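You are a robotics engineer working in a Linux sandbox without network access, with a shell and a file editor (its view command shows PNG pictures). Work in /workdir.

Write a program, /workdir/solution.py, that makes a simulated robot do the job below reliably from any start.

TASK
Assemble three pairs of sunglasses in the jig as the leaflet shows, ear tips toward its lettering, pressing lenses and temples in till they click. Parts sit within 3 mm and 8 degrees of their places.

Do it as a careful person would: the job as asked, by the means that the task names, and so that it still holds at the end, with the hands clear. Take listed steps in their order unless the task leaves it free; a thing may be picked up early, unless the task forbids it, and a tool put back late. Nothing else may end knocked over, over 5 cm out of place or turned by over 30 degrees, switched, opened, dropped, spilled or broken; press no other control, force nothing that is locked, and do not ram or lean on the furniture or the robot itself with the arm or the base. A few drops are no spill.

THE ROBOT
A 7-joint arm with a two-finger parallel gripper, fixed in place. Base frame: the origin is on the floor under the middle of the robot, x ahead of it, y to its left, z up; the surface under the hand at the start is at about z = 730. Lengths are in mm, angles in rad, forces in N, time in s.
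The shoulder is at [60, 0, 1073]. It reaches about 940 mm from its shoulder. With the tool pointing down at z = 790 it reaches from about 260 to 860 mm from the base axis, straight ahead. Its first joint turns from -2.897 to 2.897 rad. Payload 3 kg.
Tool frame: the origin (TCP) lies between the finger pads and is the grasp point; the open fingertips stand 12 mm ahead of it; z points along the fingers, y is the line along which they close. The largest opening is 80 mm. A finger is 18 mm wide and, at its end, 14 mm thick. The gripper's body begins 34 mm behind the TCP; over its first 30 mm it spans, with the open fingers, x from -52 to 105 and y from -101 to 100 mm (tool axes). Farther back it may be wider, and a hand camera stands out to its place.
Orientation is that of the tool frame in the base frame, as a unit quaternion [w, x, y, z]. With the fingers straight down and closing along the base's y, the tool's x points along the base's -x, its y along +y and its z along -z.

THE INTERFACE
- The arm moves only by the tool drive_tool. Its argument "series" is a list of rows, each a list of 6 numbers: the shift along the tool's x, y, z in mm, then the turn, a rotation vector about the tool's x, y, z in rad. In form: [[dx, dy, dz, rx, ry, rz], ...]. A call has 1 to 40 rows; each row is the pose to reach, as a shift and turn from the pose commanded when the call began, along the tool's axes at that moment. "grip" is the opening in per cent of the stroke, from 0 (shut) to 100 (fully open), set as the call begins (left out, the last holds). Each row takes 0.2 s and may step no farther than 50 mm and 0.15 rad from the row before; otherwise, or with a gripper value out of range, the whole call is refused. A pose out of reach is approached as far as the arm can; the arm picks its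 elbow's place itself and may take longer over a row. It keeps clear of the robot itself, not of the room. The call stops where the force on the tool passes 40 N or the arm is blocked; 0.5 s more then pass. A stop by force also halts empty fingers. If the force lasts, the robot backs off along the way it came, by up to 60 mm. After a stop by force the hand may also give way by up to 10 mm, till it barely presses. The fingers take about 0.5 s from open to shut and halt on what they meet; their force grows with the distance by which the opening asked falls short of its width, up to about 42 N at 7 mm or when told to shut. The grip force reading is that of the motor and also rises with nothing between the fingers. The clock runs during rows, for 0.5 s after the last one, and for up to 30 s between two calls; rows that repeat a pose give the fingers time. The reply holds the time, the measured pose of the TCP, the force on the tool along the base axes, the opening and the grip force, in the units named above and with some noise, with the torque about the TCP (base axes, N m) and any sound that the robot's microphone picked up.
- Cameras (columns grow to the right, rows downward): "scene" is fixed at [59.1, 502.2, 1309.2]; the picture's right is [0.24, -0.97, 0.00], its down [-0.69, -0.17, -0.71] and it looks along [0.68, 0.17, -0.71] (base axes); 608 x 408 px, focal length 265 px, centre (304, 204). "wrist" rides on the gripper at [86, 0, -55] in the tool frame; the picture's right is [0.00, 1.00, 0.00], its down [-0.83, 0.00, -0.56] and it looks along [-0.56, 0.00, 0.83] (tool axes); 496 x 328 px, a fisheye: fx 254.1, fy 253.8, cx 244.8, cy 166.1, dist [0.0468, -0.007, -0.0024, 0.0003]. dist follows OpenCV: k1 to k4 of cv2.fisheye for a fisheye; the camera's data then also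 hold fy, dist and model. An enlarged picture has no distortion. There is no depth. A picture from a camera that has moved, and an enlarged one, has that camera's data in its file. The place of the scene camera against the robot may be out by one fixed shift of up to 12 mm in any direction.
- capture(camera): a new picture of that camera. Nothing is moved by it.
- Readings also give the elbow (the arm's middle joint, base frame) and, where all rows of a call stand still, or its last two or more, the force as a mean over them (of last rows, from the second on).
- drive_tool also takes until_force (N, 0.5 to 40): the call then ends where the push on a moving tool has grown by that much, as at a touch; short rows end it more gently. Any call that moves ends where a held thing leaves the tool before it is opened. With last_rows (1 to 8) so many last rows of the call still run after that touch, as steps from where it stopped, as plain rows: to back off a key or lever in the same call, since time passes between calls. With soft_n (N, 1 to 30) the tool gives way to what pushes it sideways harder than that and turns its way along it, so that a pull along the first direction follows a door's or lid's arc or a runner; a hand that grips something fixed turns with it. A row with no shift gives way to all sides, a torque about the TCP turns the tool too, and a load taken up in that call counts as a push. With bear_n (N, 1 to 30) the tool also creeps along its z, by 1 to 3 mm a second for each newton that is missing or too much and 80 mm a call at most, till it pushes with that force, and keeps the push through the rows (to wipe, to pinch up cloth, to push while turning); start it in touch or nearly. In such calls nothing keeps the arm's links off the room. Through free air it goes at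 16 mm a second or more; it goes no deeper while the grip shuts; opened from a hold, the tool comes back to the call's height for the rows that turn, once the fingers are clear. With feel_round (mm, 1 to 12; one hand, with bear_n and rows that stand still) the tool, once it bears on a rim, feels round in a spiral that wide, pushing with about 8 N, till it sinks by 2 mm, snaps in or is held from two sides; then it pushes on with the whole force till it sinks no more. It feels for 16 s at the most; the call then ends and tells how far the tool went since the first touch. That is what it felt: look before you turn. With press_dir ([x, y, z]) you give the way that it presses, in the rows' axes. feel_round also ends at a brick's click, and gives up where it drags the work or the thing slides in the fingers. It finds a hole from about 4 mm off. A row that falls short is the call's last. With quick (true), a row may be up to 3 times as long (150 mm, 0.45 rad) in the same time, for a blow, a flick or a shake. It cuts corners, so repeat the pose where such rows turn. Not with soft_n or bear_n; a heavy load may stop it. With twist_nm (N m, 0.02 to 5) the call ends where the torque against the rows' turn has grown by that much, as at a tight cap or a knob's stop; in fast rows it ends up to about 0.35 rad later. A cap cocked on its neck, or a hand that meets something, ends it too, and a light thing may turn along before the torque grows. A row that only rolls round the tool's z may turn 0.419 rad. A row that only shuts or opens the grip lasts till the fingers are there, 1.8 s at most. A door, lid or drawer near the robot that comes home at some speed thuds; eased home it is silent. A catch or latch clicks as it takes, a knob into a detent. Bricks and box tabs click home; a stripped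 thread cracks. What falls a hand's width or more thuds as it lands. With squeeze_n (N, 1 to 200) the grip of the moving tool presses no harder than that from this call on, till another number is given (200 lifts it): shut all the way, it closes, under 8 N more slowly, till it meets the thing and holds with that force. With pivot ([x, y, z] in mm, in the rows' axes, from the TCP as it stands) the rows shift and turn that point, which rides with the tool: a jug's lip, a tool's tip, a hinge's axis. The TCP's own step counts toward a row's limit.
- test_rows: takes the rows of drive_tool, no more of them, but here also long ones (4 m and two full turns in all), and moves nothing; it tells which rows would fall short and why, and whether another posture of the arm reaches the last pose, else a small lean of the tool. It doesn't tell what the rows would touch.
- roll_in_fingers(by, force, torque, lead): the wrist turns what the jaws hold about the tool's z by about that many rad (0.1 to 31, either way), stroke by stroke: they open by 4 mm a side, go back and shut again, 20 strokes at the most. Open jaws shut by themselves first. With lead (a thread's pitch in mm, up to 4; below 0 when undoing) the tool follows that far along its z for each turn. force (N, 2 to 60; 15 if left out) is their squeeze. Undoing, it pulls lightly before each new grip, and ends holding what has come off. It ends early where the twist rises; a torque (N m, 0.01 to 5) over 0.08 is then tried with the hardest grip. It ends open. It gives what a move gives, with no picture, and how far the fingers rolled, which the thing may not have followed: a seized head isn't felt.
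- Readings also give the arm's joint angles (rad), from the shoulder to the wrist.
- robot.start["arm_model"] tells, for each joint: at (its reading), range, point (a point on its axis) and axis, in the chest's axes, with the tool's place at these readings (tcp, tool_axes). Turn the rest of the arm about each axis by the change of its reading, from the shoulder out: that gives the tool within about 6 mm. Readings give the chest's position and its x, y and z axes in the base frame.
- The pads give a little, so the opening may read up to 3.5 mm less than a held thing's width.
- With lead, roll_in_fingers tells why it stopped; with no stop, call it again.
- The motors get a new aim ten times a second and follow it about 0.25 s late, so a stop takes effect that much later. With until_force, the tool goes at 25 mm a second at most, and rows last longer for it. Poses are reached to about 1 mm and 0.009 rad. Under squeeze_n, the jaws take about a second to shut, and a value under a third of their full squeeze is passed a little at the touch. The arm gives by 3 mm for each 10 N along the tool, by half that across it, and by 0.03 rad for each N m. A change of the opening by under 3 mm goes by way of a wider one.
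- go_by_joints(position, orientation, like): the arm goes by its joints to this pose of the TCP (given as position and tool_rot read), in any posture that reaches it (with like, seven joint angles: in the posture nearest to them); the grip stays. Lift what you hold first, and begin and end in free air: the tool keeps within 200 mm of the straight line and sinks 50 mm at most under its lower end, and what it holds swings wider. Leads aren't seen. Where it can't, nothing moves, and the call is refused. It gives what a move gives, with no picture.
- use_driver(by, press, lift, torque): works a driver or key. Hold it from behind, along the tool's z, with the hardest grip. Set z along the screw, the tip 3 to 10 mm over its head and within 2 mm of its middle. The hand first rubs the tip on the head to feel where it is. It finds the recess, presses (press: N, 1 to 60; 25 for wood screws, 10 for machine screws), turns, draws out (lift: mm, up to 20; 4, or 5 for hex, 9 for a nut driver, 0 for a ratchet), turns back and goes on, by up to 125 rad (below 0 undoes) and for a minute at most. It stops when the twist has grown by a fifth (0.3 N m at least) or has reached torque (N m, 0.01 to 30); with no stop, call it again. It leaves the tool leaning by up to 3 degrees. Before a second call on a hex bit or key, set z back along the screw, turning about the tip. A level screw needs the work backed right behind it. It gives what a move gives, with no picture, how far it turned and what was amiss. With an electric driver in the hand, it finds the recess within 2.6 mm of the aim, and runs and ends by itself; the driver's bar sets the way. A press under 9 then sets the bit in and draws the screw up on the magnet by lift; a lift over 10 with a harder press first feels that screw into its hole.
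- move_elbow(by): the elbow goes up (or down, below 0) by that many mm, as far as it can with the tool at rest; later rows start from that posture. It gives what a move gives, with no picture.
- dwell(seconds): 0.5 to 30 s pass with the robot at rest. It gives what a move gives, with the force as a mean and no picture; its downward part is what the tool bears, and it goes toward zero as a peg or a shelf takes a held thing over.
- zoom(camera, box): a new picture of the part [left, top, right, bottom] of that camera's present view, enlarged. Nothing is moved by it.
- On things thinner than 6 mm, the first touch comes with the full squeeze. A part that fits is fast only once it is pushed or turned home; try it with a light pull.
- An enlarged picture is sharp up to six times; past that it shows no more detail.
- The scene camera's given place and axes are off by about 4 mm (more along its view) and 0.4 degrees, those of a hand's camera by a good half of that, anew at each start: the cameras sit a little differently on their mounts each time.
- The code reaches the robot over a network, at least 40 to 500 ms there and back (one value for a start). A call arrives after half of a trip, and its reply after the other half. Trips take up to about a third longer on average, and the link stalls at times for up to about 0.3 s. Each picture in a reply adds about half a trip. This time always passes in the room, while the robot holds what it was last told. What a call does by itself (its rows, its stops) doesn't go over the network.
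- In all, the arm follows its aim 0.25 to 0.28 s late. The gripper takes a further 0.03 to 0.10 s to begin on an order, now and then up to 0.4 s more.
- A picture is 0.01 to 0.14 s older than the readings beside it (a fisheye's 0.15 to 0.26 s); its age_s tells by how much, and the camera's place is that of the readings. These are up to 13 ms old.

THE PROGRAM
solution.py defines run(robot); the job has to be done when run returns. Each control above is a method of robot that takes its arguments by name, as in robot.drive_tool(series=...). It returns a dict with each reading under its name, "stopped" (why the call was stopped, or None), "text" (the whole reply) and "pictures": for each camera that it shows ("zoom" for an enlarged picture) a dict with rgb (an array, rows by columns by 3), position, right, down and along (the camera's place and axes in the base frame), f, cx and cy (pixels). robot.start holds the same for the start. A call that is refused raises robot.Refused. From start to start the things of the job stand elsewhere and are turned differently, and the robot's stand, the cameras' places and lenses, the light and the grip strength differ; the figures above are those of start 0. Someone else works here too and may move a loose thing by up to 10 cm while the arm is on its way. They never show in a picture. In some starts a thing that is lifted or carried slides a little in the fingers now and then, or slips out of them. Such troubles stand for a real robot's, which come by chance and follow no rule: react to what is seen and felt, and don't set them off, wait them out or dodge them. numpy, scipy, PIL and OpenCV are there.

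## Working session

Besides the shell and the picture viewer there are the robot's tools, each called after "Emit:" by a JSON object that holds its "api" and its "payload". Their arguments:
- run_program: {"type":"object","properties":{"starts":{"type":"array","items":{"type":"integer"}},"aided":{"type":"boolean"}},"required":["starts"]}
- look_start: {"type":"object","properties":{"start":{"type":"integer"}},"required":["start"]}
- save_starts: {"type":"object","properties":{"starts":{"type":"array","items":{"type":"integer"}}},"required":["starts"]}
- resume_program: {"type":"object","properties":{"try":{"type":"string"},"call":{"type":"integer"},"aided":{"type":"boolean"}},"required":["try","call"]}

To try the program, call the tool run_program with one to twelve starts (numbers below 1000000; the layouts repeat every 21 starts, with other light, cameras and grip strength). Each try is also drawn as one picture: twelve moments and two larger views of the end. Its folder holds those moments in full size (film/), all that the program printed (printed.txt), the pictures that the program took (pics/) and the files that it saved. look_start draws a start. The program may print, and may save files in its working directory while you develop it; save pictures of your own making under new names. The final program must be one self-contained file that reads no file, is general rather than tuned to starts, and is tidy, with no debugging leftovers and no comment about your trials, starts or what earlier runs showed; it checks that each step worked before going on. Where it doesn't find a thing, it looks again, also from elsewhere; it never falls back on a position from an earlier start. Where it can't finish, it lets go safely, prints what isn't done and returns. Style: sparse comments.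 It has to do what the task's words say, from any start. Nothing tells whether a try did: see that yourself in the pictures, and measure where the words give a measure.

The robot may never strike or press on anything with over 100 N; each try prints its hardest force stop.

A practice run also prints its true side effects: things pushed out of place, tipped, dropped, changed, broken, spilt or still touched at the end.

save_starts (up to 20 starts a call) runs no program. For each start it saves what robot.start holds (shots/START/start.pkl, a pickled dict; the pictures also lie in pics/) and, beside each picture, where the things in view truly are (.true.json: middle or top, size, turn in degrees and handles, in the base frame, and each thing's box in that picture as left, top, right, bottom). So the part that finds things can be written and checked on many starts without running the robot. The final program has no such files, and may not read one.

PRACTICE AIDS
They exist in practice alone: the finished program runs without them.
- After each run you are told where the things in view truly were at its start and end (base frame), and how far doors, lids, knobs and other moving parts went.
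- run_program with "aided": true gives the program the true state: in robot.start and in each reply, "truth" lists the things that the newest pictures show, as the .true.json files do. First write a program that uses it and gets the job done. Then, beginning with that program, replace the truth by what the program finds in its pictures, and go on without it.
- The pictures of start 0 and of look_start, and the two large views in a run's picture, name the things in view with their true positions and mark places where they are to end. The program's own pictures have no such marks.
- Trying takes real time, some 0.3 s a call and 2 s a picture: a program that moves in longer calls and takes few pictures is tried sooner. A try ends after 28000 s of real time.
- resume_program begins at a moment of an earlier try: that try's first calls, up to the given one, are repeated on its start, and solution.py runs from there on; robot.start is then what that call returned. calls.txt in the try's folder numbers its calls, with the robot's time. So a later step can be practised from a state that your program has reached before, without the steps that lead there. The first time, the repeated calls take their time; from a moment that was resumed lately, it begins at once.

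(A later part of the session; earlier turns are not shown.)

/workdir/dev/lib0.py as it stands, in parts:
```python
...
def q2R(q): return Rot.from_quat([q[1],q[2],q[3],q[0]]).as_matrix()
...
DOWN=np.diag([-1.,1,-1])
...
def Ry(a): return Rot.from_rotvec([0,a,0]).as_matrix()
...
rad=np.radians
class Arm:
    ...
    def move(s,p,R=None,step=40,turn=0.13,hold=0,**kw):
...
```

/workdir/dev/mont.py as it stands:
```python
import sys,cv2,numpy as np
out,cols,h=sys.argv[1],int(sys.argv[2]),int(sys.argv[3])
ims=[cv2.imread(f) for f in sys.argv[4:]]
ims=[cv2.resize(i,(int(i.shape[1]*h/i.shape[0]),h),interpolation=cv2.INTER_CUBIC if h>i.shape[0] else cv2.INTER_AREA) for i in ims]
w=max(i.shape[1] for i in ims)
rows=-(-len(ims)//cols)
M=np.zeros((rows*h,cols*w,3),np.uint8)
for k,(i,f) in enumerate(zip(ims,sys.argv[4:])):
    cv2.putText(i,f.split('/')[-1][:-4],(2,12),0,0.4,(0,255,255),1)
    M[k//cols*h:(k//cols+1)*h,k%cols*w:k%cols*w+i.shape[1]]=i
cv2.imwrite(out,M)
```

Emit:
{"api": "run_program", "payload": {"starts": [0]}}

```text
start 0: the program ran to its end; ended at 60 s after 49 calls; force stops 0; side effects: none; picture: runs/004_start0/film.png
truly, at the start (base frame, mm): black frame front middle [680.0, 454.0, 748.0], turned 130.0 degrees; red frame front middle [701.0, 49.0, 750.0], turned 162.0 degrees; blue frame front middle [453.0, 415.0, 736.0], turned -48.0 degrees; square sun lens middle [573.0, 346.0, 754.0], turned -89.0 degrees; square sun lens middle [575.0, 106.0, 754.0], turned -89.0 degrees; round sun lens middle [572.0, 426.0, 754.0], turned -89.0 degrees; round sun lens middle [574.0, 186.0, 754.0], turned -89.0 degrees; oval sun lens middle [574.0, 266.0, 754.0], turned -89.0 degrees; oval sun lens middle [576.0, 26.0, 754.0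], turned -89.0 degrees; black temple middle [823.0, 255.0, 804.0], turned -90.0 degrees; black temple middle [823.0, 75.0, 804.0], turned -90.0 degrees; red temple middle [823.0, 375.0, 804.0], turned -90.0 degrees; red temple middle [823.0, 135.0, 804.0], turned -90.0 degrees; blue temple middle [823.0, 315.0, 804.0], turned -90.0 degrees; blue temple middle [823.0, 195.0, 804.0], turned -90.0 degrees; lens board middle [574.0, 226.0, 741.0], turned -89.0 degrees
truly, at the end (base frame, mm): black frame front middle [680.0, 454.0, 748.0], turned 130.0 degrees; red frame front middle [701.0, 49.0, 750.0], turned 162.0 degrees; blue frame front middle [453.0, 415.0, 736.0], turned -48.0 degrees; square sun lens middle [573.0, 346.0, 754.0], turned -89.0 degrees; square sun lens middle [575.0, 106.0, 754.0], turned -89.0 degrees; round sun lens middle [572.0, 426.0, 754.0], turned -89.0 degrees; round sun lens middle [574.0, 186.0, 754.0], turned -89.0 degrees; oval sun lens middle [574.0, 266.0, 754.0], turned -89.0 degrees; oval sun lens middle [576.0, 26.0, 754.0], turned -89.0 degrees; black temple middle [823.0, 255.0, 804.0], turned -90.0 degrees; black temple middle [823.0, 75.0, 804.0], turned -90.0 degrees; red temple middle [823.0, 375.0, 804.0], turned -90.0 degrees; red temple middle [823.0, 135.0, 804.0], turned -90.0 degrees; blue temple middle [823.0, 315.0, 804.0], turned -90.0 degrees; blue temple middle [823.0, 195.0, 804.0], turned -90.0 degrees; beech batten middle [755.0, 225.0, 737.0], turned -90.0 degrees
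move [ 419.5  282.7 1076.2] -> [419.7, 282.5, 1076.3] rerr [0. 0. 0.] [-0.6, 0.1, -0.4] 80.1 0.1 None []
move [ 419.5  282.7 1076.2] -> [419.7, 282.5, 1076.2] rerr [0. 0. 0.] [0.1, 0.1, 1.2] 40.0 0.1 None []
move [ 419.5  282.7 1076.2] -> [419.7, 282.5, 1076.2] rerr [0. 0. 0.] [1.1, -0.2, -0.2] 16.0 0.1 None []
move [ 419.5  282.7 1076.2] -> [419.7, 282.5, 1076.2] rerr [0. 0. 0.] [0.2, -0.4, -0.4] 0.0 32.4 None []
move [ 419.5  282.7 1076.2] -> [419.7, 282.5, 1076.2] rerr [0. 0. 0.] [-0.7, 0.8, 0.5] 80.0 0.0 None []
move [482.7 441.7 792.8] -> [483.3, 443.8, 793.7] rerr [ 0.001  -0.0017  0.0025] [-0.5, -0.3, -0.3] 80.0 0.0 None []
move [434.7 398.5 818.9] -> [435.2, 399.7, 820.4] rerr [-0.0039 -0.0028  0.0015] [-0.1, -0.4, 0.1] 80.0 0.1 None []
move [431.8 438.5 826.1] -> [432.2, 438.7, 827.0] rerr [0.0021 0.0026 0.0002] [-0.1, -0.3, -0.6] 80.0 0.1 None []
move [459.6 407.6 822. ] -> [460.1, 408.1, 821.5] rerr [-0.0018  0.0008  0.0017] [-0.3, -0.6, 0.2] 80.0 0.0 None []
move [459.6 407.6 922. ] -> [461.8, 406.7, 922.7] rerr [-0.0018  0.0008 -0.0001] [0.2, 0.1, 0.0] 80.0 0.0 None []
move [613.9 266.  810.8] -> [613.4, 266.0, 808.9] rerr [-0.0007 -0.003   0.0044] [-1.2, 0.3, -0.4] 80.0 0.2 None []
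move [612.9 346.  810.8] -> [611.2, 345.2, 809.7] rerr [-0.0007 -0.003   0.0044] [-0.7, 0.2, -0.5] 80.0 0.1 None []
move [611.9 426.  810.8] -> [609.7, 425.0, 811.1] rerr [-0.0007 -0.003   0.0044] [0.3, -0.6, -0.3] 80.0 0.1 None []
move [490.6 426.  833.7] -> [490.2, 426.7, 834.1] rerr [ 0.0008 -0.0028  0.0044] [0.3, -0.5, -0.3] 80.0 0.0 None []
move [491.6 346.  833.7] -> [490.7, 343.9, 835.5] rerr [ 0.0008 -0.0028  0.0044] [0.5, 0.0, -0.2] 80.0 0.2 None []
move [492.6 266.  833.7] -> [489.2, 264.4, 833.7] rerr [ 0.0008 -0.0028  0.0044] [-0.3, 0.3, 0.3] 80.0 0.0 None []
move [560. 260. 900.] -> [557.6, 258.6, 900.3] rerr [0.002 0.002 0.   ] [0.7, 0.2, 0.2] 80.0 0.0 None []
move [705.6 310.  807.3] -> [705.3, 310.9, 807.7] rerr [-0.0039 -0.0007  0.0009] [0.0, 0.8, 0.6] 80.0 0.0 None []
move [643.2 310.  825.5] -> [643.0, 311.6, 825.2] rerr [ 0.     -0.0011  0.    ] [0.5, 0.6, 1.0] 80.0 0.1 None []
move [640. 420. 960.] -> [639.6, 420.4, 958.7] rerr [-0.0017  0.001   0.0017] [-0.3, -0.7, -0.2] 80.0 0.1 None []
move [785.7 455.  929.3] -> [721.6, 440.6, 941.8] rerr [0.1587 0.0839 0.0388] [-0.4, 0.2, 0.1] 80.0 0.1 None []
```

```bash
cd /workdir; P=runs/004_start0/pics; ls runs/004_start0; Z=($(ls $P/*zoom.png)); echo ${#Z[@]}; python3 dev/mont.py view/a.png 4 400 ${Z[@]:0:4};  python3 dev/mont.py view/b.png 3 450 ${Z[@]:4:12}; python3 dev/mont.py view/c.png 3 450 ${Z[@]:16:12}
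```

```text
calls.txt
film
film.png
log.pkl
pics
printed.txt
solution.py
28
```

View /workdir/view/a.png

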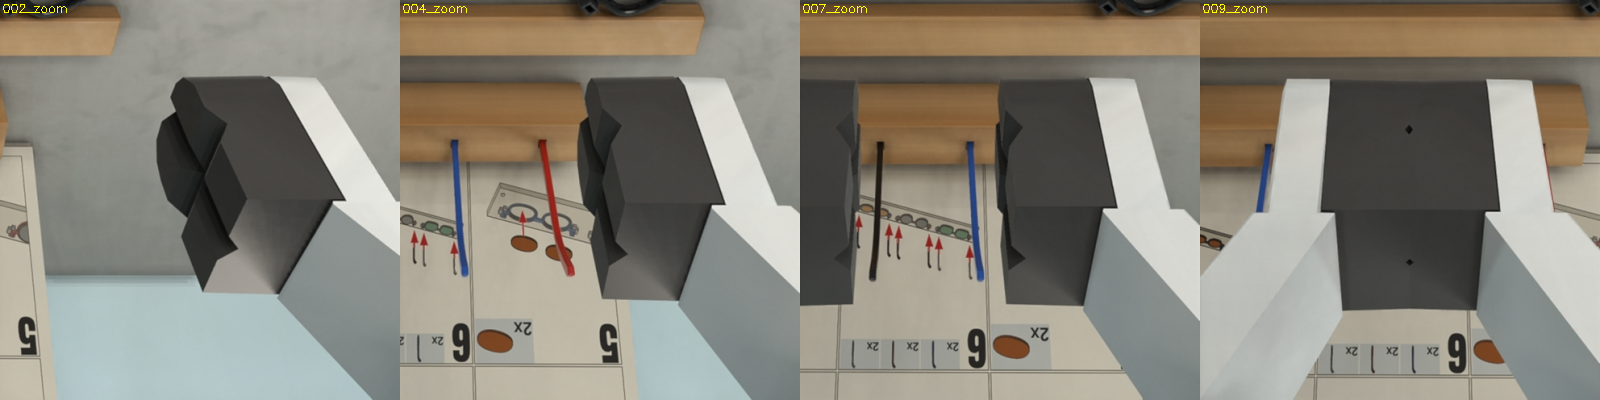

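View /workdir/view/b.png

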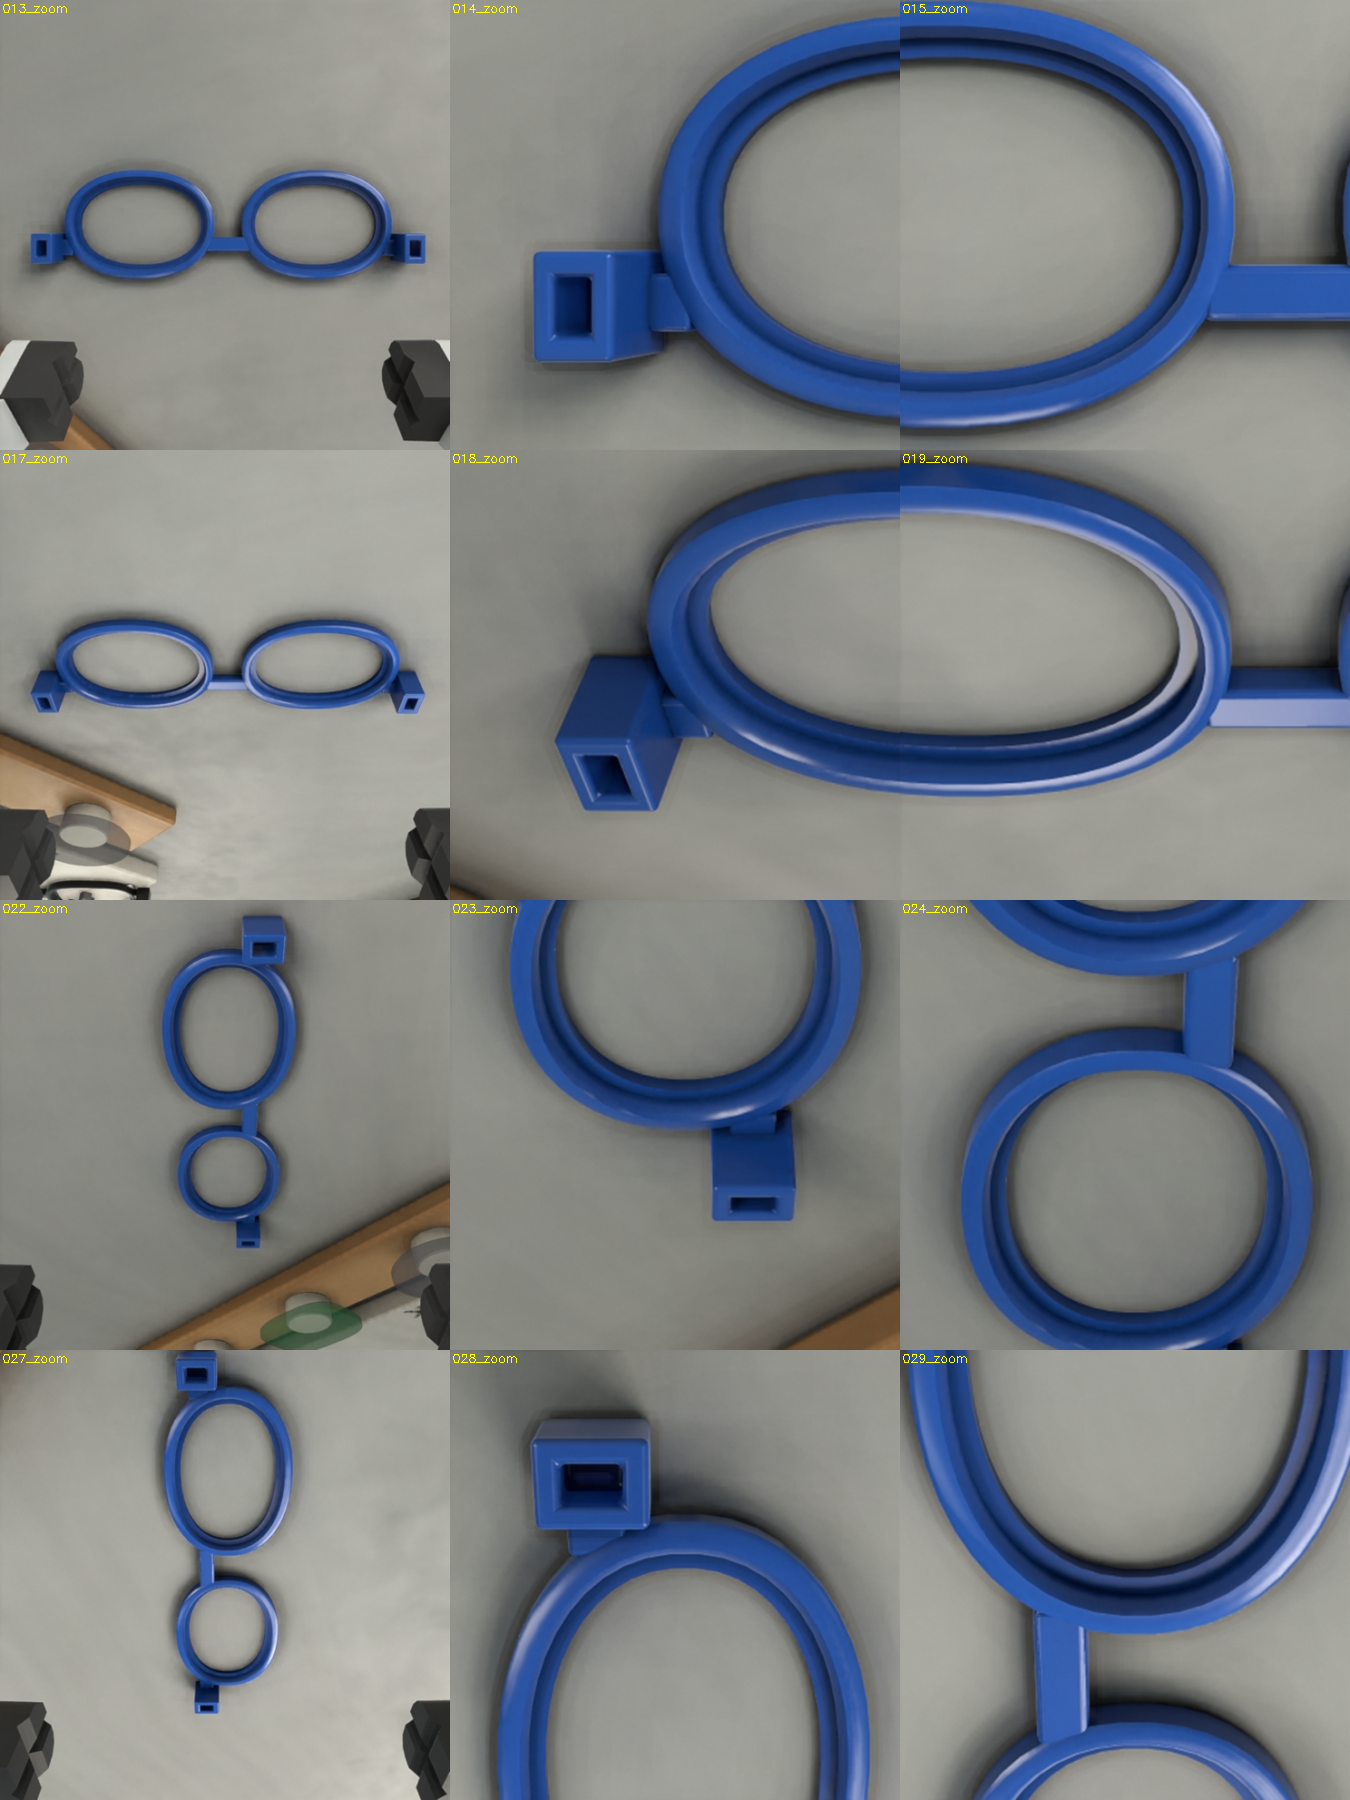

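View /workdir/view/c.png

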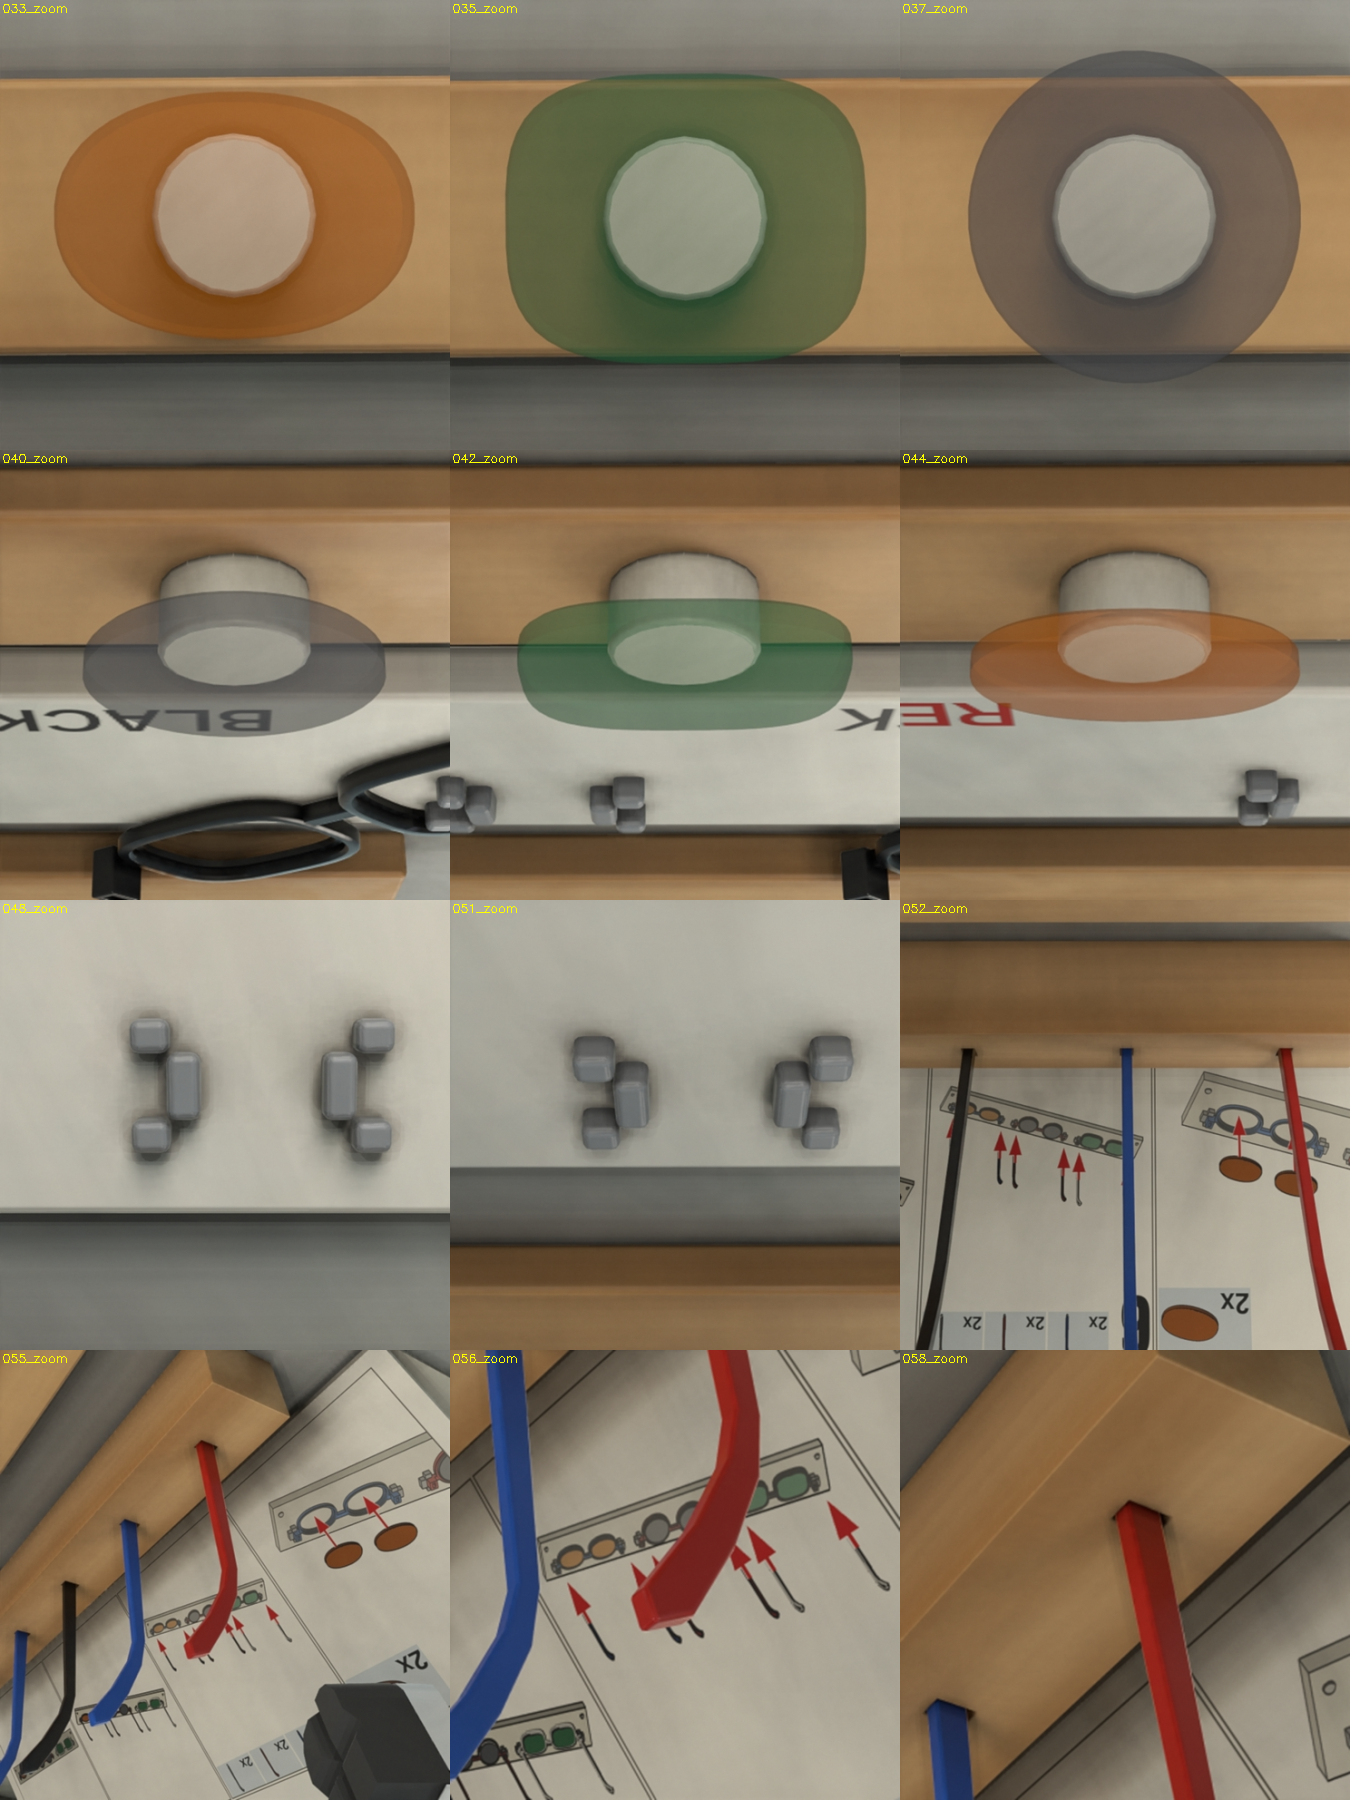

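```bash
cd /workdir; cat dev/lib0.py > solution.py; cat >> solution.py <<'E'
def run(robot):
    A=Arm(robot)
    A.move([600,250,860],DOWN)
    def st(r): return np.array(r['position']),q2R(r['tool_rot'])
    p,R=st(A.last)
    def step(row,n=1,**kw):
        nonlocal p,R
        r=robot.drive_tool(series=[list(map(float,row))]*n,**kw); p2,R2=st(r)
        print(row,n,kw,'got',np.round(R.T@(p2-p),1),np.round(Rot.from_matrix(R.T@R2).as_rotvec(),3),r['clock'],r['stopped']); p,R=p2,R2
    for row in ([0]*6,[0]*6,[.3,0,0,0,0,0],[.3,0,0,0,0,0],[.3,0,0,0,0,0],[-.3,0,0,0,0,0],[-.3,0,0,0,0,0],[0,.5,0,0,0,0],[0,.5,0,0,0,0],[0,-.5,0,0,0,0],[0,0,1,0,0,0],[0,0,2,0,0,0],[0,0,5,0,0,0],[0,0,10,0,0,0],[0,0,-10,0,0,0],[0,0,20,0,0,0],[0,0,-20,0,0,0],[0,0,-40,0,0,0],[0]*6,[40,0,0,0,0,0],[0]*6,[-40,0,0,0,0,0],[0,40,0,0,0,0],[0,-40,0,0,0,0],[0,0,0,.004,0,0],[0,0,0,0,.004,0],[0,0,0,0,0,.004],[0,0,0,0,0,.02],[0,0,0,0,0,.1],[0,0,0,0,0,-.1]): step(row)
    step([0,0,10,0,0,0],until_force=3);step([0,0,10,0,0,0],until_force=3);step([0,0,10,0,0,0],until_force=1.5);step([0,0,-30,0,0,0],until_force=1)
    for P in([830,440,840],[830,375,840],[830,200,840],[830,0,840],[830,440,900],[750,470,755],[690,560,840],[690,480,755]):
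        for t in(0,15,25,35,45):
            R2=Ry(rad(-t))@DOWN
            r=robot.test_rows(series=[list(map(float,np.r_[R.T@(np.array(P)-p),Rot.from_matrix(R.T@R2).as_rotvec()]))])
            print(P,t,r['text'][:200].replace('\n',' '))
    print(r)
E
```

```text
(no output)
```

Emit:
{"api": "run_program", "payload": {"starts": [0], "aided": true}}

```text
start 0: the program ran to its end; ended at 45 s after 75 calls; force stops 0; side effects: none; picture: runs/005_start0/film.png
truly, at the start (base frame, mm): black frame front middle [680.0, 454.0, 748.0], turned 130.0 degrees; red frame front middle [701.0, 49.0, 750.0], turned 162.0 degrees; blue frame front middle [453.0, 415.0, 736.0], turned -48.0 degrees; square sun lens middle [573.0, 346.0, 754.0], turned -89.0 degrees; square sun lens middle [575.0, 106.0, 754.0], turned -89.0 degrees; round sun lens middle [572.0, 426.0, 754.0], turned -89.0 degrees; round sun lens middle [574.0, 186.0, 754.0], turned -89.0 degrees; oval sun lens middle [574.0, 266.0, 754.0], turned -89.0 degrees; oval sun lens middle [576.0, 26.0, 754.0], turned -89.0 degrees; black temple middle [823.0, 255.0, 804.0], turned -90.0 degrees; black temple middle [823.0, 75.0, 804.0], turned -90.0 degrees; red temple middle [823.0, 375.0, 804.0], turned -90.0 degrees; red temple middle [823.0, 135.0, 804.0], turned -90.0 degrees; blue temple middle [823.0, 315.0, 804.0], turned -90.0 degrees; blue temple middle [823.0, 195.0, 804.0], turned -90.0 degrees; lens board middle [574.0, 226.0, 741.0], turned -89.0 degrees
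truly, at the end (base frame, mm): black frame front middle [680.0, 454.0, 748.0], turned 130.0 degrees; red frame front middle [701.0, 49.0, 750.0], turned 162.0 degrees; blue frame front middle [453.0, 415.0, 736.0], turned -48.0 degrees; square sun lens middle [573.0, 346.0, 754.0], turned -89.0 degrees; square sun lens middle [575.0, 106.0, 754.0], turned -89.0 degrees; round sun lens middle [572.0, 426.0, 754.0], turned -89.0 degrees; round sun lens middle [574.0, 186.0, 754.0], turned -89.0 degrees; oval sun lens middle [574.0, 266.0, 754.0], turned -89.0 degrees; oval sun lens middle [576.0, 26.0, 754.0], turned -89.0 degrees; black temple middle [823.0, 255.0, 804.0], turned -90.0 degrees; black temple middle [823.0, 75.0, 804.0], turned -90.0 degrees; red temple middle [823.0, 375.0, 804.0], turned -90.0 degrees; red temple middle [823.0, 135.0, 804.0], turned -90.0 degrees; blue temple middle [823.0, 315.0, 804.0], turned -90.0 degrees; blue temple middle [823.0, 195.0, 804.0], turned -90.0 degrees; lens board middle [574.0, 226.0, 741.0], turned -89.0 degrees
5] 25 every row is in reach
[690, 480, 755] 35 every row is in reach
[690, 480, 755] 45 every row is in reach
{'stopped': None, 'text': 'every row is in reach', 'every row is in reach': '', 'truth': [{'name': 'black frame front', 'centre': [680.0, 454.0, 748.0], 'size': [145.0, 48.0, 13.0], 'yaw': 130.0, 'tilt': 0, 'foot_top_z': [742.0, 755.0]}, {'name': 'red frame front', 'centre': [701.0, 49.0, 750.0], 'size': [145.0, 53.0, 13.0], 'yaw': 162.0, 'tilt': 1, 'foot_top_z': [742.0, 758.0]}, {'name': 'blue frame front', 'centre': [453.0, 415.0, 736.0], 'size': [145.0, 41.0, 13.0], 'yaw': -48.0, 'tilt': 0, 'foot_top_z': [730.0, 743.0]}, {'name': 'square sun lens', 'centre': [573.0, 346.0, 754.0], 'size': [50.0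, 40.0, 4.0], 'yaw': -89.0, 'tilt': 0, 'foot_top_z': [752.0, 756.0]}, {'name': 'square sun lens', 'centre': [575.0, 106.0, 754.0], 'size': [50.0, 40.0, 4.0], 'yaw': -89.0, 'tilt': 0, 'foot_top_z': [752.0, 756.0]}, {'name': 'round sun lens', 'centre': [572.0, 426.0, 754.0], 'size': [46.0, 46.0, 4.0], 'yaw': -89.0, 'tilt': 0, 'foot_top_z': [752.0, 756.0]}, {'name': 'round sun lens', 'centre': [574.0, 186.0, 754.0], 'size': [46.0, 46.0, 4.0], 'yaw': -89.0, 'tilt': 0, 'foot_top_z': [752.0, 756.0]}, {'name': 'oval sun lens', 'centre': [574.0, 266.0, 754.0], 'size': [50.0, 34.0, 4.0], 'yaw': -89.0, 'tilt': 0, 'foot_top_z': [752.0, 756.0]}, {'name': 'oval sun lens', 'centre': [576.0, 26.0, 754.0], 'size': [50.0, 34.0, 4.0], 'yaw': -89.0, 'tilt': 0, 'foot_top_z': [752.0, 756.0]}, {'name': 'black temple', 'centre': [823.0, 255.0, 804.0], 'size': [4.0, 29.0, 137.0], 'yaw': -90.0, 'tilt': 2, 'foot_top_z': [735.0, 873.0]}, {'name': 'black temple', 'centre': [823.0, 75.0, 804.0], 'size': [4.0, 29.0, 137.0], 'yaw': -90.0, 'tilt': 2, 'foot_top_z': [735.0, 873.0]}, {'name': 'red temple', 'centre': [823.0, 375.0, 804.0], 'size': [4.0, 29.0, 137.0], 'yaw': -90.0, 'tilt': 2, 'foot_top_z': [735.0, 873.0]}, {'name': 'red temple', 'centre': [823.0, 135.0, 804.0], 'size': [4.0, 29.0, 137.0], 'yaw': -90.0, 'tilt': 2, 'foot_top_z': [735.0, 873.0]}, {'name': 'blue temple', 'centre': [823.0, 315.0, 804.0], 'size': [4.0, 29.0, 137.0], 'yaw': -90.0, 'tilt': 2, 'foot_top_z': [735.0, 873.0]}, {'name': 'blue temple', 'centre': [823.0, 195.0, 804.0], 'size': [4.0, 29.0, 137.0], 'yaw': -90.0, 'tilt': 2, 'foot_top_z': [735.0, 873.0]}, {'name': 'lens board', 'centre': [574.0, 226.0, 741.0], 'size': [480.0, 44.0, 22.0], 'yaw': -89.0, 'tilt': 0, 'foot_top_z': [730.0, 752.0]}], 'pictures': {}}
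```

```bash
cd /workdir; cut -c1-170 runs/005_start0/printed.txt | head -62
```

```text
move [600. 250. 860.] -> [600.0, 249.7, 858.9] rerr [0.    0.002 0.   ] [0.6, 0.9, -1.0] 80.1 0.1 None []
[0, 0, 0, 0, 0, 0] 1 {} got [ 0.2  0.2 -0.3] [ 0.    -0.002  0.   ] 3.3 None
[0, 0, 0, 0, 0, 0] 1 {} got [-0.1  0.   0. ] [0. 0. 0.] 4.3 None
[0.3, 0, 0, 0, 0, 0] 1 {} got [-0.2 -0.1 -1.1] [0. 0. 0.] 5.2 None
[0.3, 0, 0, 0, 0, 0] 1 {} got [0.  0.  0.1] [0. 0. 0.] 6.2 None
[0.3, 0, 0, 0, 0, 0] 1 {} got [ 1.2 -0.3 -0.2] [0. 0. 0.] 7.1 None
[-0.3, 0, 0, 0, 0, 0] 1 {} got [-0.1  0.   0. ] [0. 0. 0.] 8.0 None
[-0.3, 0, 0, 0, 0, 0] 1 {} got [0.3 1.2 1.2] [0. 0. 0.] 8.9 None
[0, 0.5, 0, 0, 0, 0] 1 {} got [-0.1  0.   0. ] [0. 0. 0.] 9.9 None
[0, 0.5, 0, 0, 0, 0] 1 {} got [ 0.3 -0.2 -1. ] [0. 0. 0.] 10.9 None
[0, -0.5, 0, 0, 0, 0] 1 {} got [-0.4 -1.  -0.1] [ 0.     0.    -0.002] 11.8 None
[0, 0, 1, 0, 0, 0] 1 {} got [-0.2 -0.   1.3] [0.    0.    0.002] 12.7 None
[0, 0, 2, 0, 0, 0] 1 {} got [ 0.2 -0.1  0.9] [0. 0. 0.] 13.6 None
[0, 0, 5, 0, 0, 0] 1 {} got [-1.4 -0.6  5.9] [ 0.     0.    -0.002] 14.5 None
[0, 0, 10, 0, 0, 0] 1 {} got [1.5 0.7 9.8] [0.    0.    0.002] 15.5 None
[0, 0, -10, 0, 0, 0] 1 {} got [ 0.3 -0.3 -9.3] [0. 0. 0.] 16.4 None
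[0, 0, 20, 0, 0, 0] 1 {} got [-0.5  0.3 19.5] [0. 0. 0.] 17.3 None
[0, 0, -20, 0, 0, 0] 1 {} got [ -0.2   1.2 -20.4] [0. 0. 0.] 18.2 None
[0, 0, -40, 0, 0, 0] 1 {} got [  0.3  -0.5 -38.3] [ 0.     0.    -0.002] 19.1 None
[0, 0, 0, 0, 0, 0] 1 {} got [-0.2  0.1 -0.2] [0.    0.    0.002] 20.1 None
[40, 0, 0, 0, 0, 0] 1 {} got [42.2  1.7 -0.8] [-0.002 -0.004  0.   ] 21.0 None
[0, 0, 0, 0, 0, 0] 1 {} got [-0.4 -0.2  0.1] [0.002 0.004 0.   ] 22.0 None
[-40, 0, 0, 0, 0, 0] 1 {} got [-41.7  -1.3   0.5] [ 0.     0.002 -0.002] 22.9 None
[0, 40, 0, 0, 0, 0] 1 {} got [ 0.6 40.3  2. ] [ 0.002 -0.002  0.002] 23.9 None
[0, -40, 0, 0, 0, 0] 1 {} got [  0.9 -39.   -0.8] [-0.004 -0.    -0.002] 24.8 None
[0, 0, 0, 0.004, 0, 0] 1 {} got [-0.7  0.1 -0.9] [0.002 0.    0.   ] 25.8 None
[0, 0, 0, 0, 0.004, 0] 1 {} got [-0.1 -1.   0.2] [0.    0.    0.002] 26.7 None
[0, 0, 0, 0, 0, 0.004] 1 {} got [-1.3 -0.7 -0.3] [0. 0. 0.] 27.6 None
[0, 0, 0, 0, 0, 0.02] 1 {} got [ 0.  -0.1  0. ] [0.    0.004 0.02 ] 28.5 None
[0, 0, 0, 0, 0, 0.1] 1 {} got [ 0.1  0.5 -0.5] [-0.   0.   0.1] 29.4 None
[0, 0, 0, 0, 0, -0.1] 1 {} got [-0.1 -0.3  0.3] [ 0.002 -0.    -0.098] 30.4 None
[0, 0, 10, 0, 0, 0] 1 {'until_force': 3} got [-0.   0.   9.8] [-0.     0.     0.002] 31.8 None
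[0, 0, 10, 0, 0, 0] 1 {'until_force': 3} got [-0.  -0.1 10.7] [0. 0. 0.] 32.9 None
[0, 0, 10, 0, 0, 0] 1 {'until_force': 1.5} got [-0.4  0.2 10.2] [0. 0. 0.] 34.0 None
[0, 0, -30, 0, 0, 0] 1 {'until_force': 1} got [ -0.9   1.7 -30.6] [0. 0. 0.] 36.0 None
[830, 440, 840] 0 would fall short: row 1 (row 1: the arm is stretched; short by 80.0 mm and 0.0 rad; no clear posture reaches the last pose from here)
[830, 440, 840] 15 would fall short: row 1 (row 1: the arm is stretched; short by 41.0 mm and 0.035 rad; no clear posture reaches the last pose from here)
[830, 440, 840] 25 would fall short: row 1 (row 1: the arm is stretched; short by 14.0 mm and 0.017 rad; no clear posture reaches the last pose from here)
[830, 440, 840] 35 every row is in reach
[830, 440, 840] 45 every row is in reach
[830, 375, 840] 0 would fall short: row 1 (row 1: the arm is stretched; short by 48.0 mm and 0.0 rad; no clear posture reaches the last pose from here)
[830, 375, 840] 15 would fall short: row 1 (row 1: the arm is stretched; short by 5.0 mm and 0.0 rad; no clear posture reaches the last pose from here; it does with the t
[830, 375, 840] 25 every row is in reach
[830, 375, 840] 35 every row is in reach
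[830, 375, 840] 45 every row is in reach
[830, 200, 840] 0 every row is in reach
[830, 200, 840] 15 every row is in reach
[830, 200, 840] 25 every row is in reach
[830, 200, 840] 35 every row is in reach
[830, 200, 840] 45 every row is in reach
[830, 0, 840] 0 every row is in reach
[830, 0, 840] 15 every row is in reach
[830, 0, 840] 25 every row is in reach
[830, 0, 840] 35 every row is in reach
[830, 0, 840] 45 every row is in reach
[830, 440, 900] 0 would fall short: row 1 (row 1: the arm is stretched; short by 79.0 mm and 0.0 rad; no clear posture reaches the last pose from here)
[830, 440, 900] 15 would fall short: row 1 (row 1: the arm is stretched; short by 39.0 mm and 0.035 rad; no clear posture reaches the last pose from here)
[830, 440, 900] 25 would fall short: row 1 (row 1: the arm is stretched; short by 10.0 mm and 0.017 rad; no clear posture reaches the last pose from here)
[830, 440, 900] 35 every row is in reach
[830, 440, 900] 45 every row is in reach
[750, 470, 755] 0 would fall short: row 1 (row 1: the arm is stretched; short by 38.0 mm and 0.0 rad; no clear posture reaches the last pose from here)
[750, 470, 755] 15 every row is in reach
```

```bash
cd /workdir; cat dev/lib0.py > solution.py; cat >> solution.py <<'E'
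def run(robot):
    A=Arm(robot)
    A.move([600,250,900],DOWN)
    f=open('out.txt','w')
    cmd=A.p.copy()
    def step(d,n=1,**kw):
        nonlocal cmd
        r=robot.drive_tool(series=[list(map(float,np.r_[DOWN.T@d,0,0,0]*(i+1)/n)) for i in range(n)],**kw); cmd=cmd+d
        print(d,n,kw,'err',np.round(np.array(r['position'])-cmd,1),r['joint angles'],r['stopped'] or '',file=f,flush=True)
    for i in range(6): step([0.01,0,0])
    for i in range(12): step([0.2,0,0])
    for i in range(12): step([0,0,-1])
    for i in range(12): step([0,0,-1],until_force=3)
    for i in range(8): step([0,0,-3],6)
    for i in range(8): step([0,0.3,0],until_force=3)
    for i in range(4): step([0,0,5]); step([0,0,-5])
E
```

```text
(no output)
```

Emit:
{"api": "run_program", "payload": {"starts": [0], "aided": true}}

```text
start 0: the program ran to its end; ended at 72 s after 67 calls; force stops 0; side effects: none; picture: runs/006_start0/film.png
truly, at the start (base frame, mm): black frame front middle [680.0, 454.0, 748.0], turned 130.0 degrees; red frame front middle [701.0, 49.0, 750.0], turned 162.0 degrees; blue frame front middle [453.0, 415.0, 736.0], turned -48.0 degrees; square sun lens middle [573.0, 346.0, 754.0], turned -89.0 degrees; square sun lens middle [575.0, 106.0, 754.0], turned -89.0 degrees; round sun lens middle [572.0, 426.0, 754.0], turned -89.0 degrees; round sun lens middle [574.0, 186.0, 754.0], turned -89.0 degrees; oval sun lens middle [574.0, 266.0, 754.0], turned -89.0 degrees; oval sun lens middle [576.0, 26.0, 754.0], turned -89.0 degrees; black temple middle [823.0, 255.0, 804.0], turned -90.0 degrees; black temple middle [823.0, 75.0, 804.0], turned -90.0 degrees; red temple middle [823.0, 375.0, 804.0], turned -90.0 degrees;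 red temple middle [823.0, 135.0, 804.0], turned -90.0 degrees; blue temple middle [823.0, 315.0, 804.0], turned -90.0 degrees; blue temple middle [823.0, 195.0, 804.0], turned -90.0 degrees; lens board middle [574.0, 226.0, 741.0], turned -89.0 degrees
truly, at the end (base frame, mm): black frame front middle [680.0, 454.0, 748.0], turned 130.0 degrees; red frame front middle [701.0, 49.0, 750.0], turned 162.0 degrees; blue frame front middle [453.0, 415.0, 736.0], turned -48.0 degrees; square sun lens middle [573.0, 346.0, 754.0], turned -89.0 degrees; square sun lens middle [575.0, 106.0, 754.0], turned -89.0 degrees; round sun lens middle [572.0, 426.0, 754.0], turned -89.0 degrees; round sun lens middle [574.0, 186.0, 754.0], turned -89.0 degrees; oval sun lens middle [574.0, 266.0, 754.0], turned -89.0 degrees; oval sun lens middle [576.0, 26.0, 754.0], turned -89.0 degrees; black temple middle [823.0, 255.0, 804.0], turned -90.0 degrees; black temple middle [823.0, 75.0, 804.0], turned -90.0 degrees; red temple middle [823.0, 375.0, 804.0], turned -90.0 degrees; red temple middle [823.0, 135.0, 804.0], turned -90.0 degrees; blue temple middle [823.0, 315.0, 804.0], turned -90.0 degrees; blue temple middle [823.0, 195.0, 804.0], turned -90.0 degrees; lens board middle [574.0, 226.0, 741.0], turned -89.0 degrees
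move [600. 250. 900.] -> [601.2, 249.7, 898.5] rerr [0.    0.004 0.002] [-0.4, 0.4, 0.3] 80.1 0.2 None []
```

```bash
cd /workdir; cat runs/006_start0/out.txt | sed "s/{'until_force': 3}/U/; s/{}//"
```

```text
[0.01, 0, 0] 1  err [ 0.7 -0.3 -1.8] [0.497, 0.37, -0.068, 2.047, 0.037, 0.726, 0.407] 
[0.01, 0, 0] 1  err [ 0.7 -0.3 -1.8] [0.497, 0.37, -0.068, 2.047, 0.037, 0.726, 0.407] 
[0.01, 0, 0] 1  err [ 0.7 -0.3 -1.8] [0.497, 0.37, -0.068, 2.047, 0.037, 0.726, 0.407] 
[0.01, 0, 0] 1  err [ 0.7 -0.3 -1.8] [0.497, 0.37, -0.068, 2.047, 0.037, 0.726, 0.407] 
[0.01, 0, 0] 1  err [ 0.6 -0.5 -1.6] [0.497, 0.37, -0.068, 2.047, 0.037, 0.726, 0.407] 
[0.01, 0, 0] 1  err [ 0.6 -0.4 -1.6] [0.497, 0.37, -0.068, 2.047, 0.037, 0.726, 0.407] 
[0.2, 0, 0] 1  err [ 0.2  0.6 -1.7] [0.499, 0.37, -0.066, 2.046, 0.037, 0.726, 0.408] 
[0.2, 0, 0] 1  err [ 0.   0.5 -1.7] [0.499, 0.372, -0.066, 2.046, 0.037, 0.726, 0.408] 
[0.2, 0, 0] 1  err [ 0.1 -0.3 -0.5] [0.497, 0.368, -0.068, 2.046, 0.037, 0.728, 0.407] 
[0.2, 0, 0] 1  err [-0.2 -0.2 -0.7] [0.497, 0.368, -0.068, 2.046, 0.037, 0.728, 0.407] 
[0.2, 0, 0] 1  err [-0.3 -0.2 -0.7] [0.497, 0.368, -0.068, 2.046, 0.037, 0.728, 0.407] 
[0.2, 0, 0] 1  err [-0.2 -1.4  0.7] [0.497, 0.367, -0.068, 2.047, 0.037, 0.73, 0.405] 
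[0.2, 0, 0] 1  err [-0.4 -1.3  0.5] [0.497, 0.367, -0.068, 2.047, 0.037, 0.73, 0.405] 
[0.2, 0, 0] 1  err [-0.6 -1.3  0.6] [0.497, 0.367, -0.068, 2.047, 0.037, 0.73, 0.405] 
[0.2, 0, 0] 1  err [-0.8 -1.3  0.5] [0.497, 0.367, -0.068, 2.047, 0.037, 0.73, 0.405] 
[0.2, 0, 0] 1  err [-0.2 -1.1 -0.9] [0.496, 0.372, -0.068, 2.042, 0.037, 0.73, 0.405] 
[0.2, 0, 0] 1  err [-0.7  0.1  0.6] [0.497, 0.368, -0.068, 2.042, 0.037, 0.731, 0.407] 
[0.2, 0, 0] 1  err [-0.9  0.   0.4] [0.497, 0.37, -0.068, 2.042, 0.037, 0.731, 0.407] 
[0, 0, -1] 1  err [-0.7 -0.2 -1.3] [0.497, 0.374, -0.066, 2.042, 0.037, 0.726, 0.407] 
[0, 0, -1] 1  err [-0.7 -0.2  0. ] [0.497, 0.374, -0.066, 2.042, 0.037, 0.726, 0.407] 
[0, 0, -1] 1  err [-0.8 -0.1  0.1] [0.497, 0.375, -0.066, 2.042, 0.037, 0.724, 0.407] 
[0, 0, -1] 1  err [-0.7 -0.1 -0.1] [0.497, 0.377, -0.066, 2.042, 0.037, 0.723, 0.407] 
[0, 0, -1] 1  err [-0.7  0.  -0.9] [0.497, 0.38, -0.066, 2.044, 0.037, 0.719, 0.407] 
[0, 0, -1] 1  err [-0.7  0.   0.2] [0.497, 0.38, -0.066, 2.044, 0.037, 0.719, 0.407] 
[0, 0, -1] 1  err [-0.9  1.  -0.2] [0.497, 0.384, -0.066, 2.042, 0.037, 0.717, 0.408] 
[0, 0, -1] 1  err [-0.6  0.1 -0.3] [0.496, 0.386, -0.066, 2.044, 0.038, 0.714, 0.407] 
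[0, 0, -1] 1  err [-0.5  0.  -0.2] [0.496, 0.387, -0.066, 2.044, 0.038, 0.712, 0.407] 
[0, 0, -1] 1  err [-0.6  0.1 -0.3] [0.496, 0.389, -0.066, 2.044, 0.038, 0.71, 0.405] 
[0, 0, -1] 1  err [-0.6  0.  -0.2] [0.496, 0.391, -0.065, 2.044, 0.038, 0.709, 0.405] 
[0, 0, -1] 1  err [-0.6  0.1 -0.2] [0.496, 0.393, -0.065, 2.044, 0.038, 0.705, 0.405] 
[0, 0, -1] 1 U err [-0.6  0.1 -0.3] [0.496, 0.394, -0.065, 2.044, 0.038, 0.703, 0.405] 
[0, 0, -1] 1 U err [-0.5  0.2 -0.1] [0.496, 0.396, -0.065, 2.044, 0.038, 0.702, 0.405] 
[0, 0, -1] 1 U err [ 0.4  0.1 -0.3] [0.496, 0.401, -0.065, 2.04, 0.038, 0.702, 0.405] 
[0, 0, -1] 1 U err [ 0.1  0.  -0.8] [0.496, 0.403, -0.065, 2.042, 0.04, 0.698, 0.405] 
[0, 0, -1] 1 U err [1.1 0.3 0.3] [0.494, 0.405, -0.065, 2.039, 0.04, 0.7, 0.405] 
[0, 0, -1] 1 U err [1.  0.4 0.1] [0.494, 0.407, -0.065, 2.039, 0.04, 0.698, 0.405] 
[0, 0, -1] 1 U err [0.  1.1 1.2] [0.496, 0.405, -0.065, 2.042, 0.038, 0.696, 0.407] 
[0, 0, -1] 1 U err [ 0.1 -0.1  1. ] [0.494, 0.407, -0.065, 2.042, 0.04, 0.693, 0.405] 
[0, 0, -1] 1 U err [1.1 0.1 0. ] [0.494, 0.414, -0.065, 2.039, 0.04, 0.691, 0.403] 
[0, 0, -1] 1 U err [1.2 0.1 0.1] [0.494, 0.415, -0.063, 2.039, 0.04, 0.689, 0.403] 
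[0, 0, -1] 1 U err [0.3 0.  0.2] [0.494, 0.414, -0.063, 2.042, 0.04, 0.686, 0.403] 
[0, 0, -1] 1 U err [0.  0.2 0.3] [0.494, 0.415, -0.063, 2.042, 0.04, 0.684, 0.403] 
[0, 0, -3] 6  err [ 0.2 -0.1  1.2] [0.494, 0.421, -0.063, 2.042, 0.04, 0.681, 0.403] 
[0, 0, -3] 6  err [-0.7 -1.4 -0.1] [0.492, 0.426, -0.063, 2.047, 0.042, 0.668, 0.401] 
[0, 0, -3] 6  err [ 0.2 -1.2 -0.5] [0.49, 0.435, -0.063, 2.046, 0.042, 0.663, 0.401] 
[0, 0, -3] 6  err [-0.2 -0.2  0.4] [0.492, 0.438, -0.061, 2.044, 0.042, 0.66, 0.403] 
[0, 0, -3] 6  err [-0.5 -0.1  0.2] [0.492, 0.443, -0.061, 2.046, 0.044, 0.653, 0.403] 
[0, 0, -3] 6  err [-0.6  0.1  0.1] [0.492, 0.45, -0.059, 2.044, 0.044, 0.648, 0.403] 
[0, 0, -3] 6  err [-0.3 -0.2 -0.1] [0.49, 0.457, -0.059, 2.044, 0.044, 0.642, 0.401] 
[0, 0, -3] 6  err [-0.1 -0.1 -0.4] [0.49, 0.464, -0.059, 2.044, 0.044, 0.635, 0.401] 
[0, 0.3, 0] 1 U err [-0.1 -0.4 -0.2] [0.49, 0.463, -0.059, 2.044, 0.044, 0.635, 0.401] 
[0, 0.3, 0] 1 U err [-0.6  0.1 -0.3] [0.492, 0.464, -0.059, 2.042, 0.044, 0.635, 0.403] 
[0, 0.3, 0] 1 U err [-0.3 -0.3  0.8] [0.492, 0.461, -0.059, 2.044, 0.044, 0.637, 0.403] 
[0, 0.3, 0] 1 U err [-0.5 -0.5 -0.4] [0.492, 0.464, -0.059, 2.044, 0.044, 0.635, 0.403] 
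[0, 0.3, 0] 1 U err [-1.3 -1.   0. ] [0.492, 0.461, -0.059, 2.047, 0.044, 0.634, 0.403] 
[0, 0.3, 0] 1 U err [-1.3 -1.4 -0.2] [0.492, 0.463, -0.059, 2.047, 0.044, 0.634, 0.403] 
[0, 0.3, 0] 1 U err [-1.4 -0.6 -0.3] [0.494, 0.463, -0.058, 2.046, 0.044, 0.635, 0.405] 
[0, 0.3, 0] 1 U err [-0.6 -0.8 -0.6] [0.492, 0.464, -0.058, 2.042, 0.044, 0.637, 0.405] 
[0, 0, 5] 1  err [-0.6 -0.8 -0.4] [0.492, 0.454, -0.059, 2.044, 0.042, 0.644, 0.405] 
[0, 0, -5] 1  err [-0.8  0.2 -0.7] [0.494, 0.466, -0.058, 2.04, 0.044, 0.637, 0.407] 
[0, 0, 5] 1  err [-0.9  0.4  0.4] [0.494, 0.454, -0.058, 2.042, 0.042, 0.646, 0.407] 
[0, 0, -5] 1  err [-1.   0.2 -0.1] [0.492, 0.464, -0.058, 2.042, 0.044, 0.637, 0.407] 
[0, 0, 5] 1  err [-0.7  0.2  0.9] [0.494, 0.452, -0.058, 2.042, 0.042, 0.648, 0.407] 
[0, 0, -5] 1  err [ 0.5  0.3 -0.6] [0.492, 0.468, -0.056, 2.037, 0.044, 0.639, 0.407] 
[0, 0, 5] 1  err [ 0.8 -0.5 -0.5] [0.49, 0.457, -0.058, 2.037, 0.042, 0.648, 0.405] 
[0, 0, -5] 1  err [ 0.9 -0.4  0.9] [0.49, 0.466, -0.058, 2.037, 0.042, 0.641, 0.405] 
```

```bash
cd /workdir; cat dev/lib0.py > solution.py; cat >> solution.py <<'E'
def run(robot):
    A=Arm(robot)
    A.move([600,250,980],DOWN)
    f=open('out.txt','w')
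    cmd=A.p.copy(); last=np.array(A.last['position'])
    def rep(r,*a):
        nonlocal last
        p=np.array(r['position'])
        print(*a,'err',np.round(p-cmd,1),'d',np.round(p-last,1),np.round(np.degrees(r['joint angles']),1)[[0,1,2,3,5]],r['clock'],r['stopped'] or '',file=f,flush=True); last=p
    def step(d,n=1,**kw):
        nonlocal cmd
        r=robot.drive_tool(series=[list(map(float,np.r_[DOWN.T@d,0,0,0]*(i+1)/n)) for i in range(n)],**kw); cmd=cmd+d
        rep(r,d,n,*kw); return r
    for i in range(8): step([0.2,0,0],soft_n=30)
    for i in range(6): step([0,0.3,0],soft_n=30)
    for i in range(8): step([0,0,-1],soft_n=30)
    for i in range(3): r=step([0,0,-5],2,soft_n=30)
    for i in range(3): r=step([0,0,0],1,bear_n=2)
    for i in range(3): r=step([0,0.3,0],1,bear_n=2)
    print(r['text'][-300:],file=f)
    cmd=np.array([600,250,900.])
    for i in range(10):
        cmd=cmd+[0.2,0,0]
        r=robot.go_by_joints(position=list(map(float,cmd)),orientation=[0,0,1,0],like=r['joint angles']); rep(r,'gbj')
    for i in range(5):
        cmd=cmd+[0,0,-2]
        r=robot.go_by_joints(position=list(map(float,cmd)),orientation=[0,0,1,0],like=r['joint angles']); rep(r,'gbj')
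E
```

```text
(no output)
```

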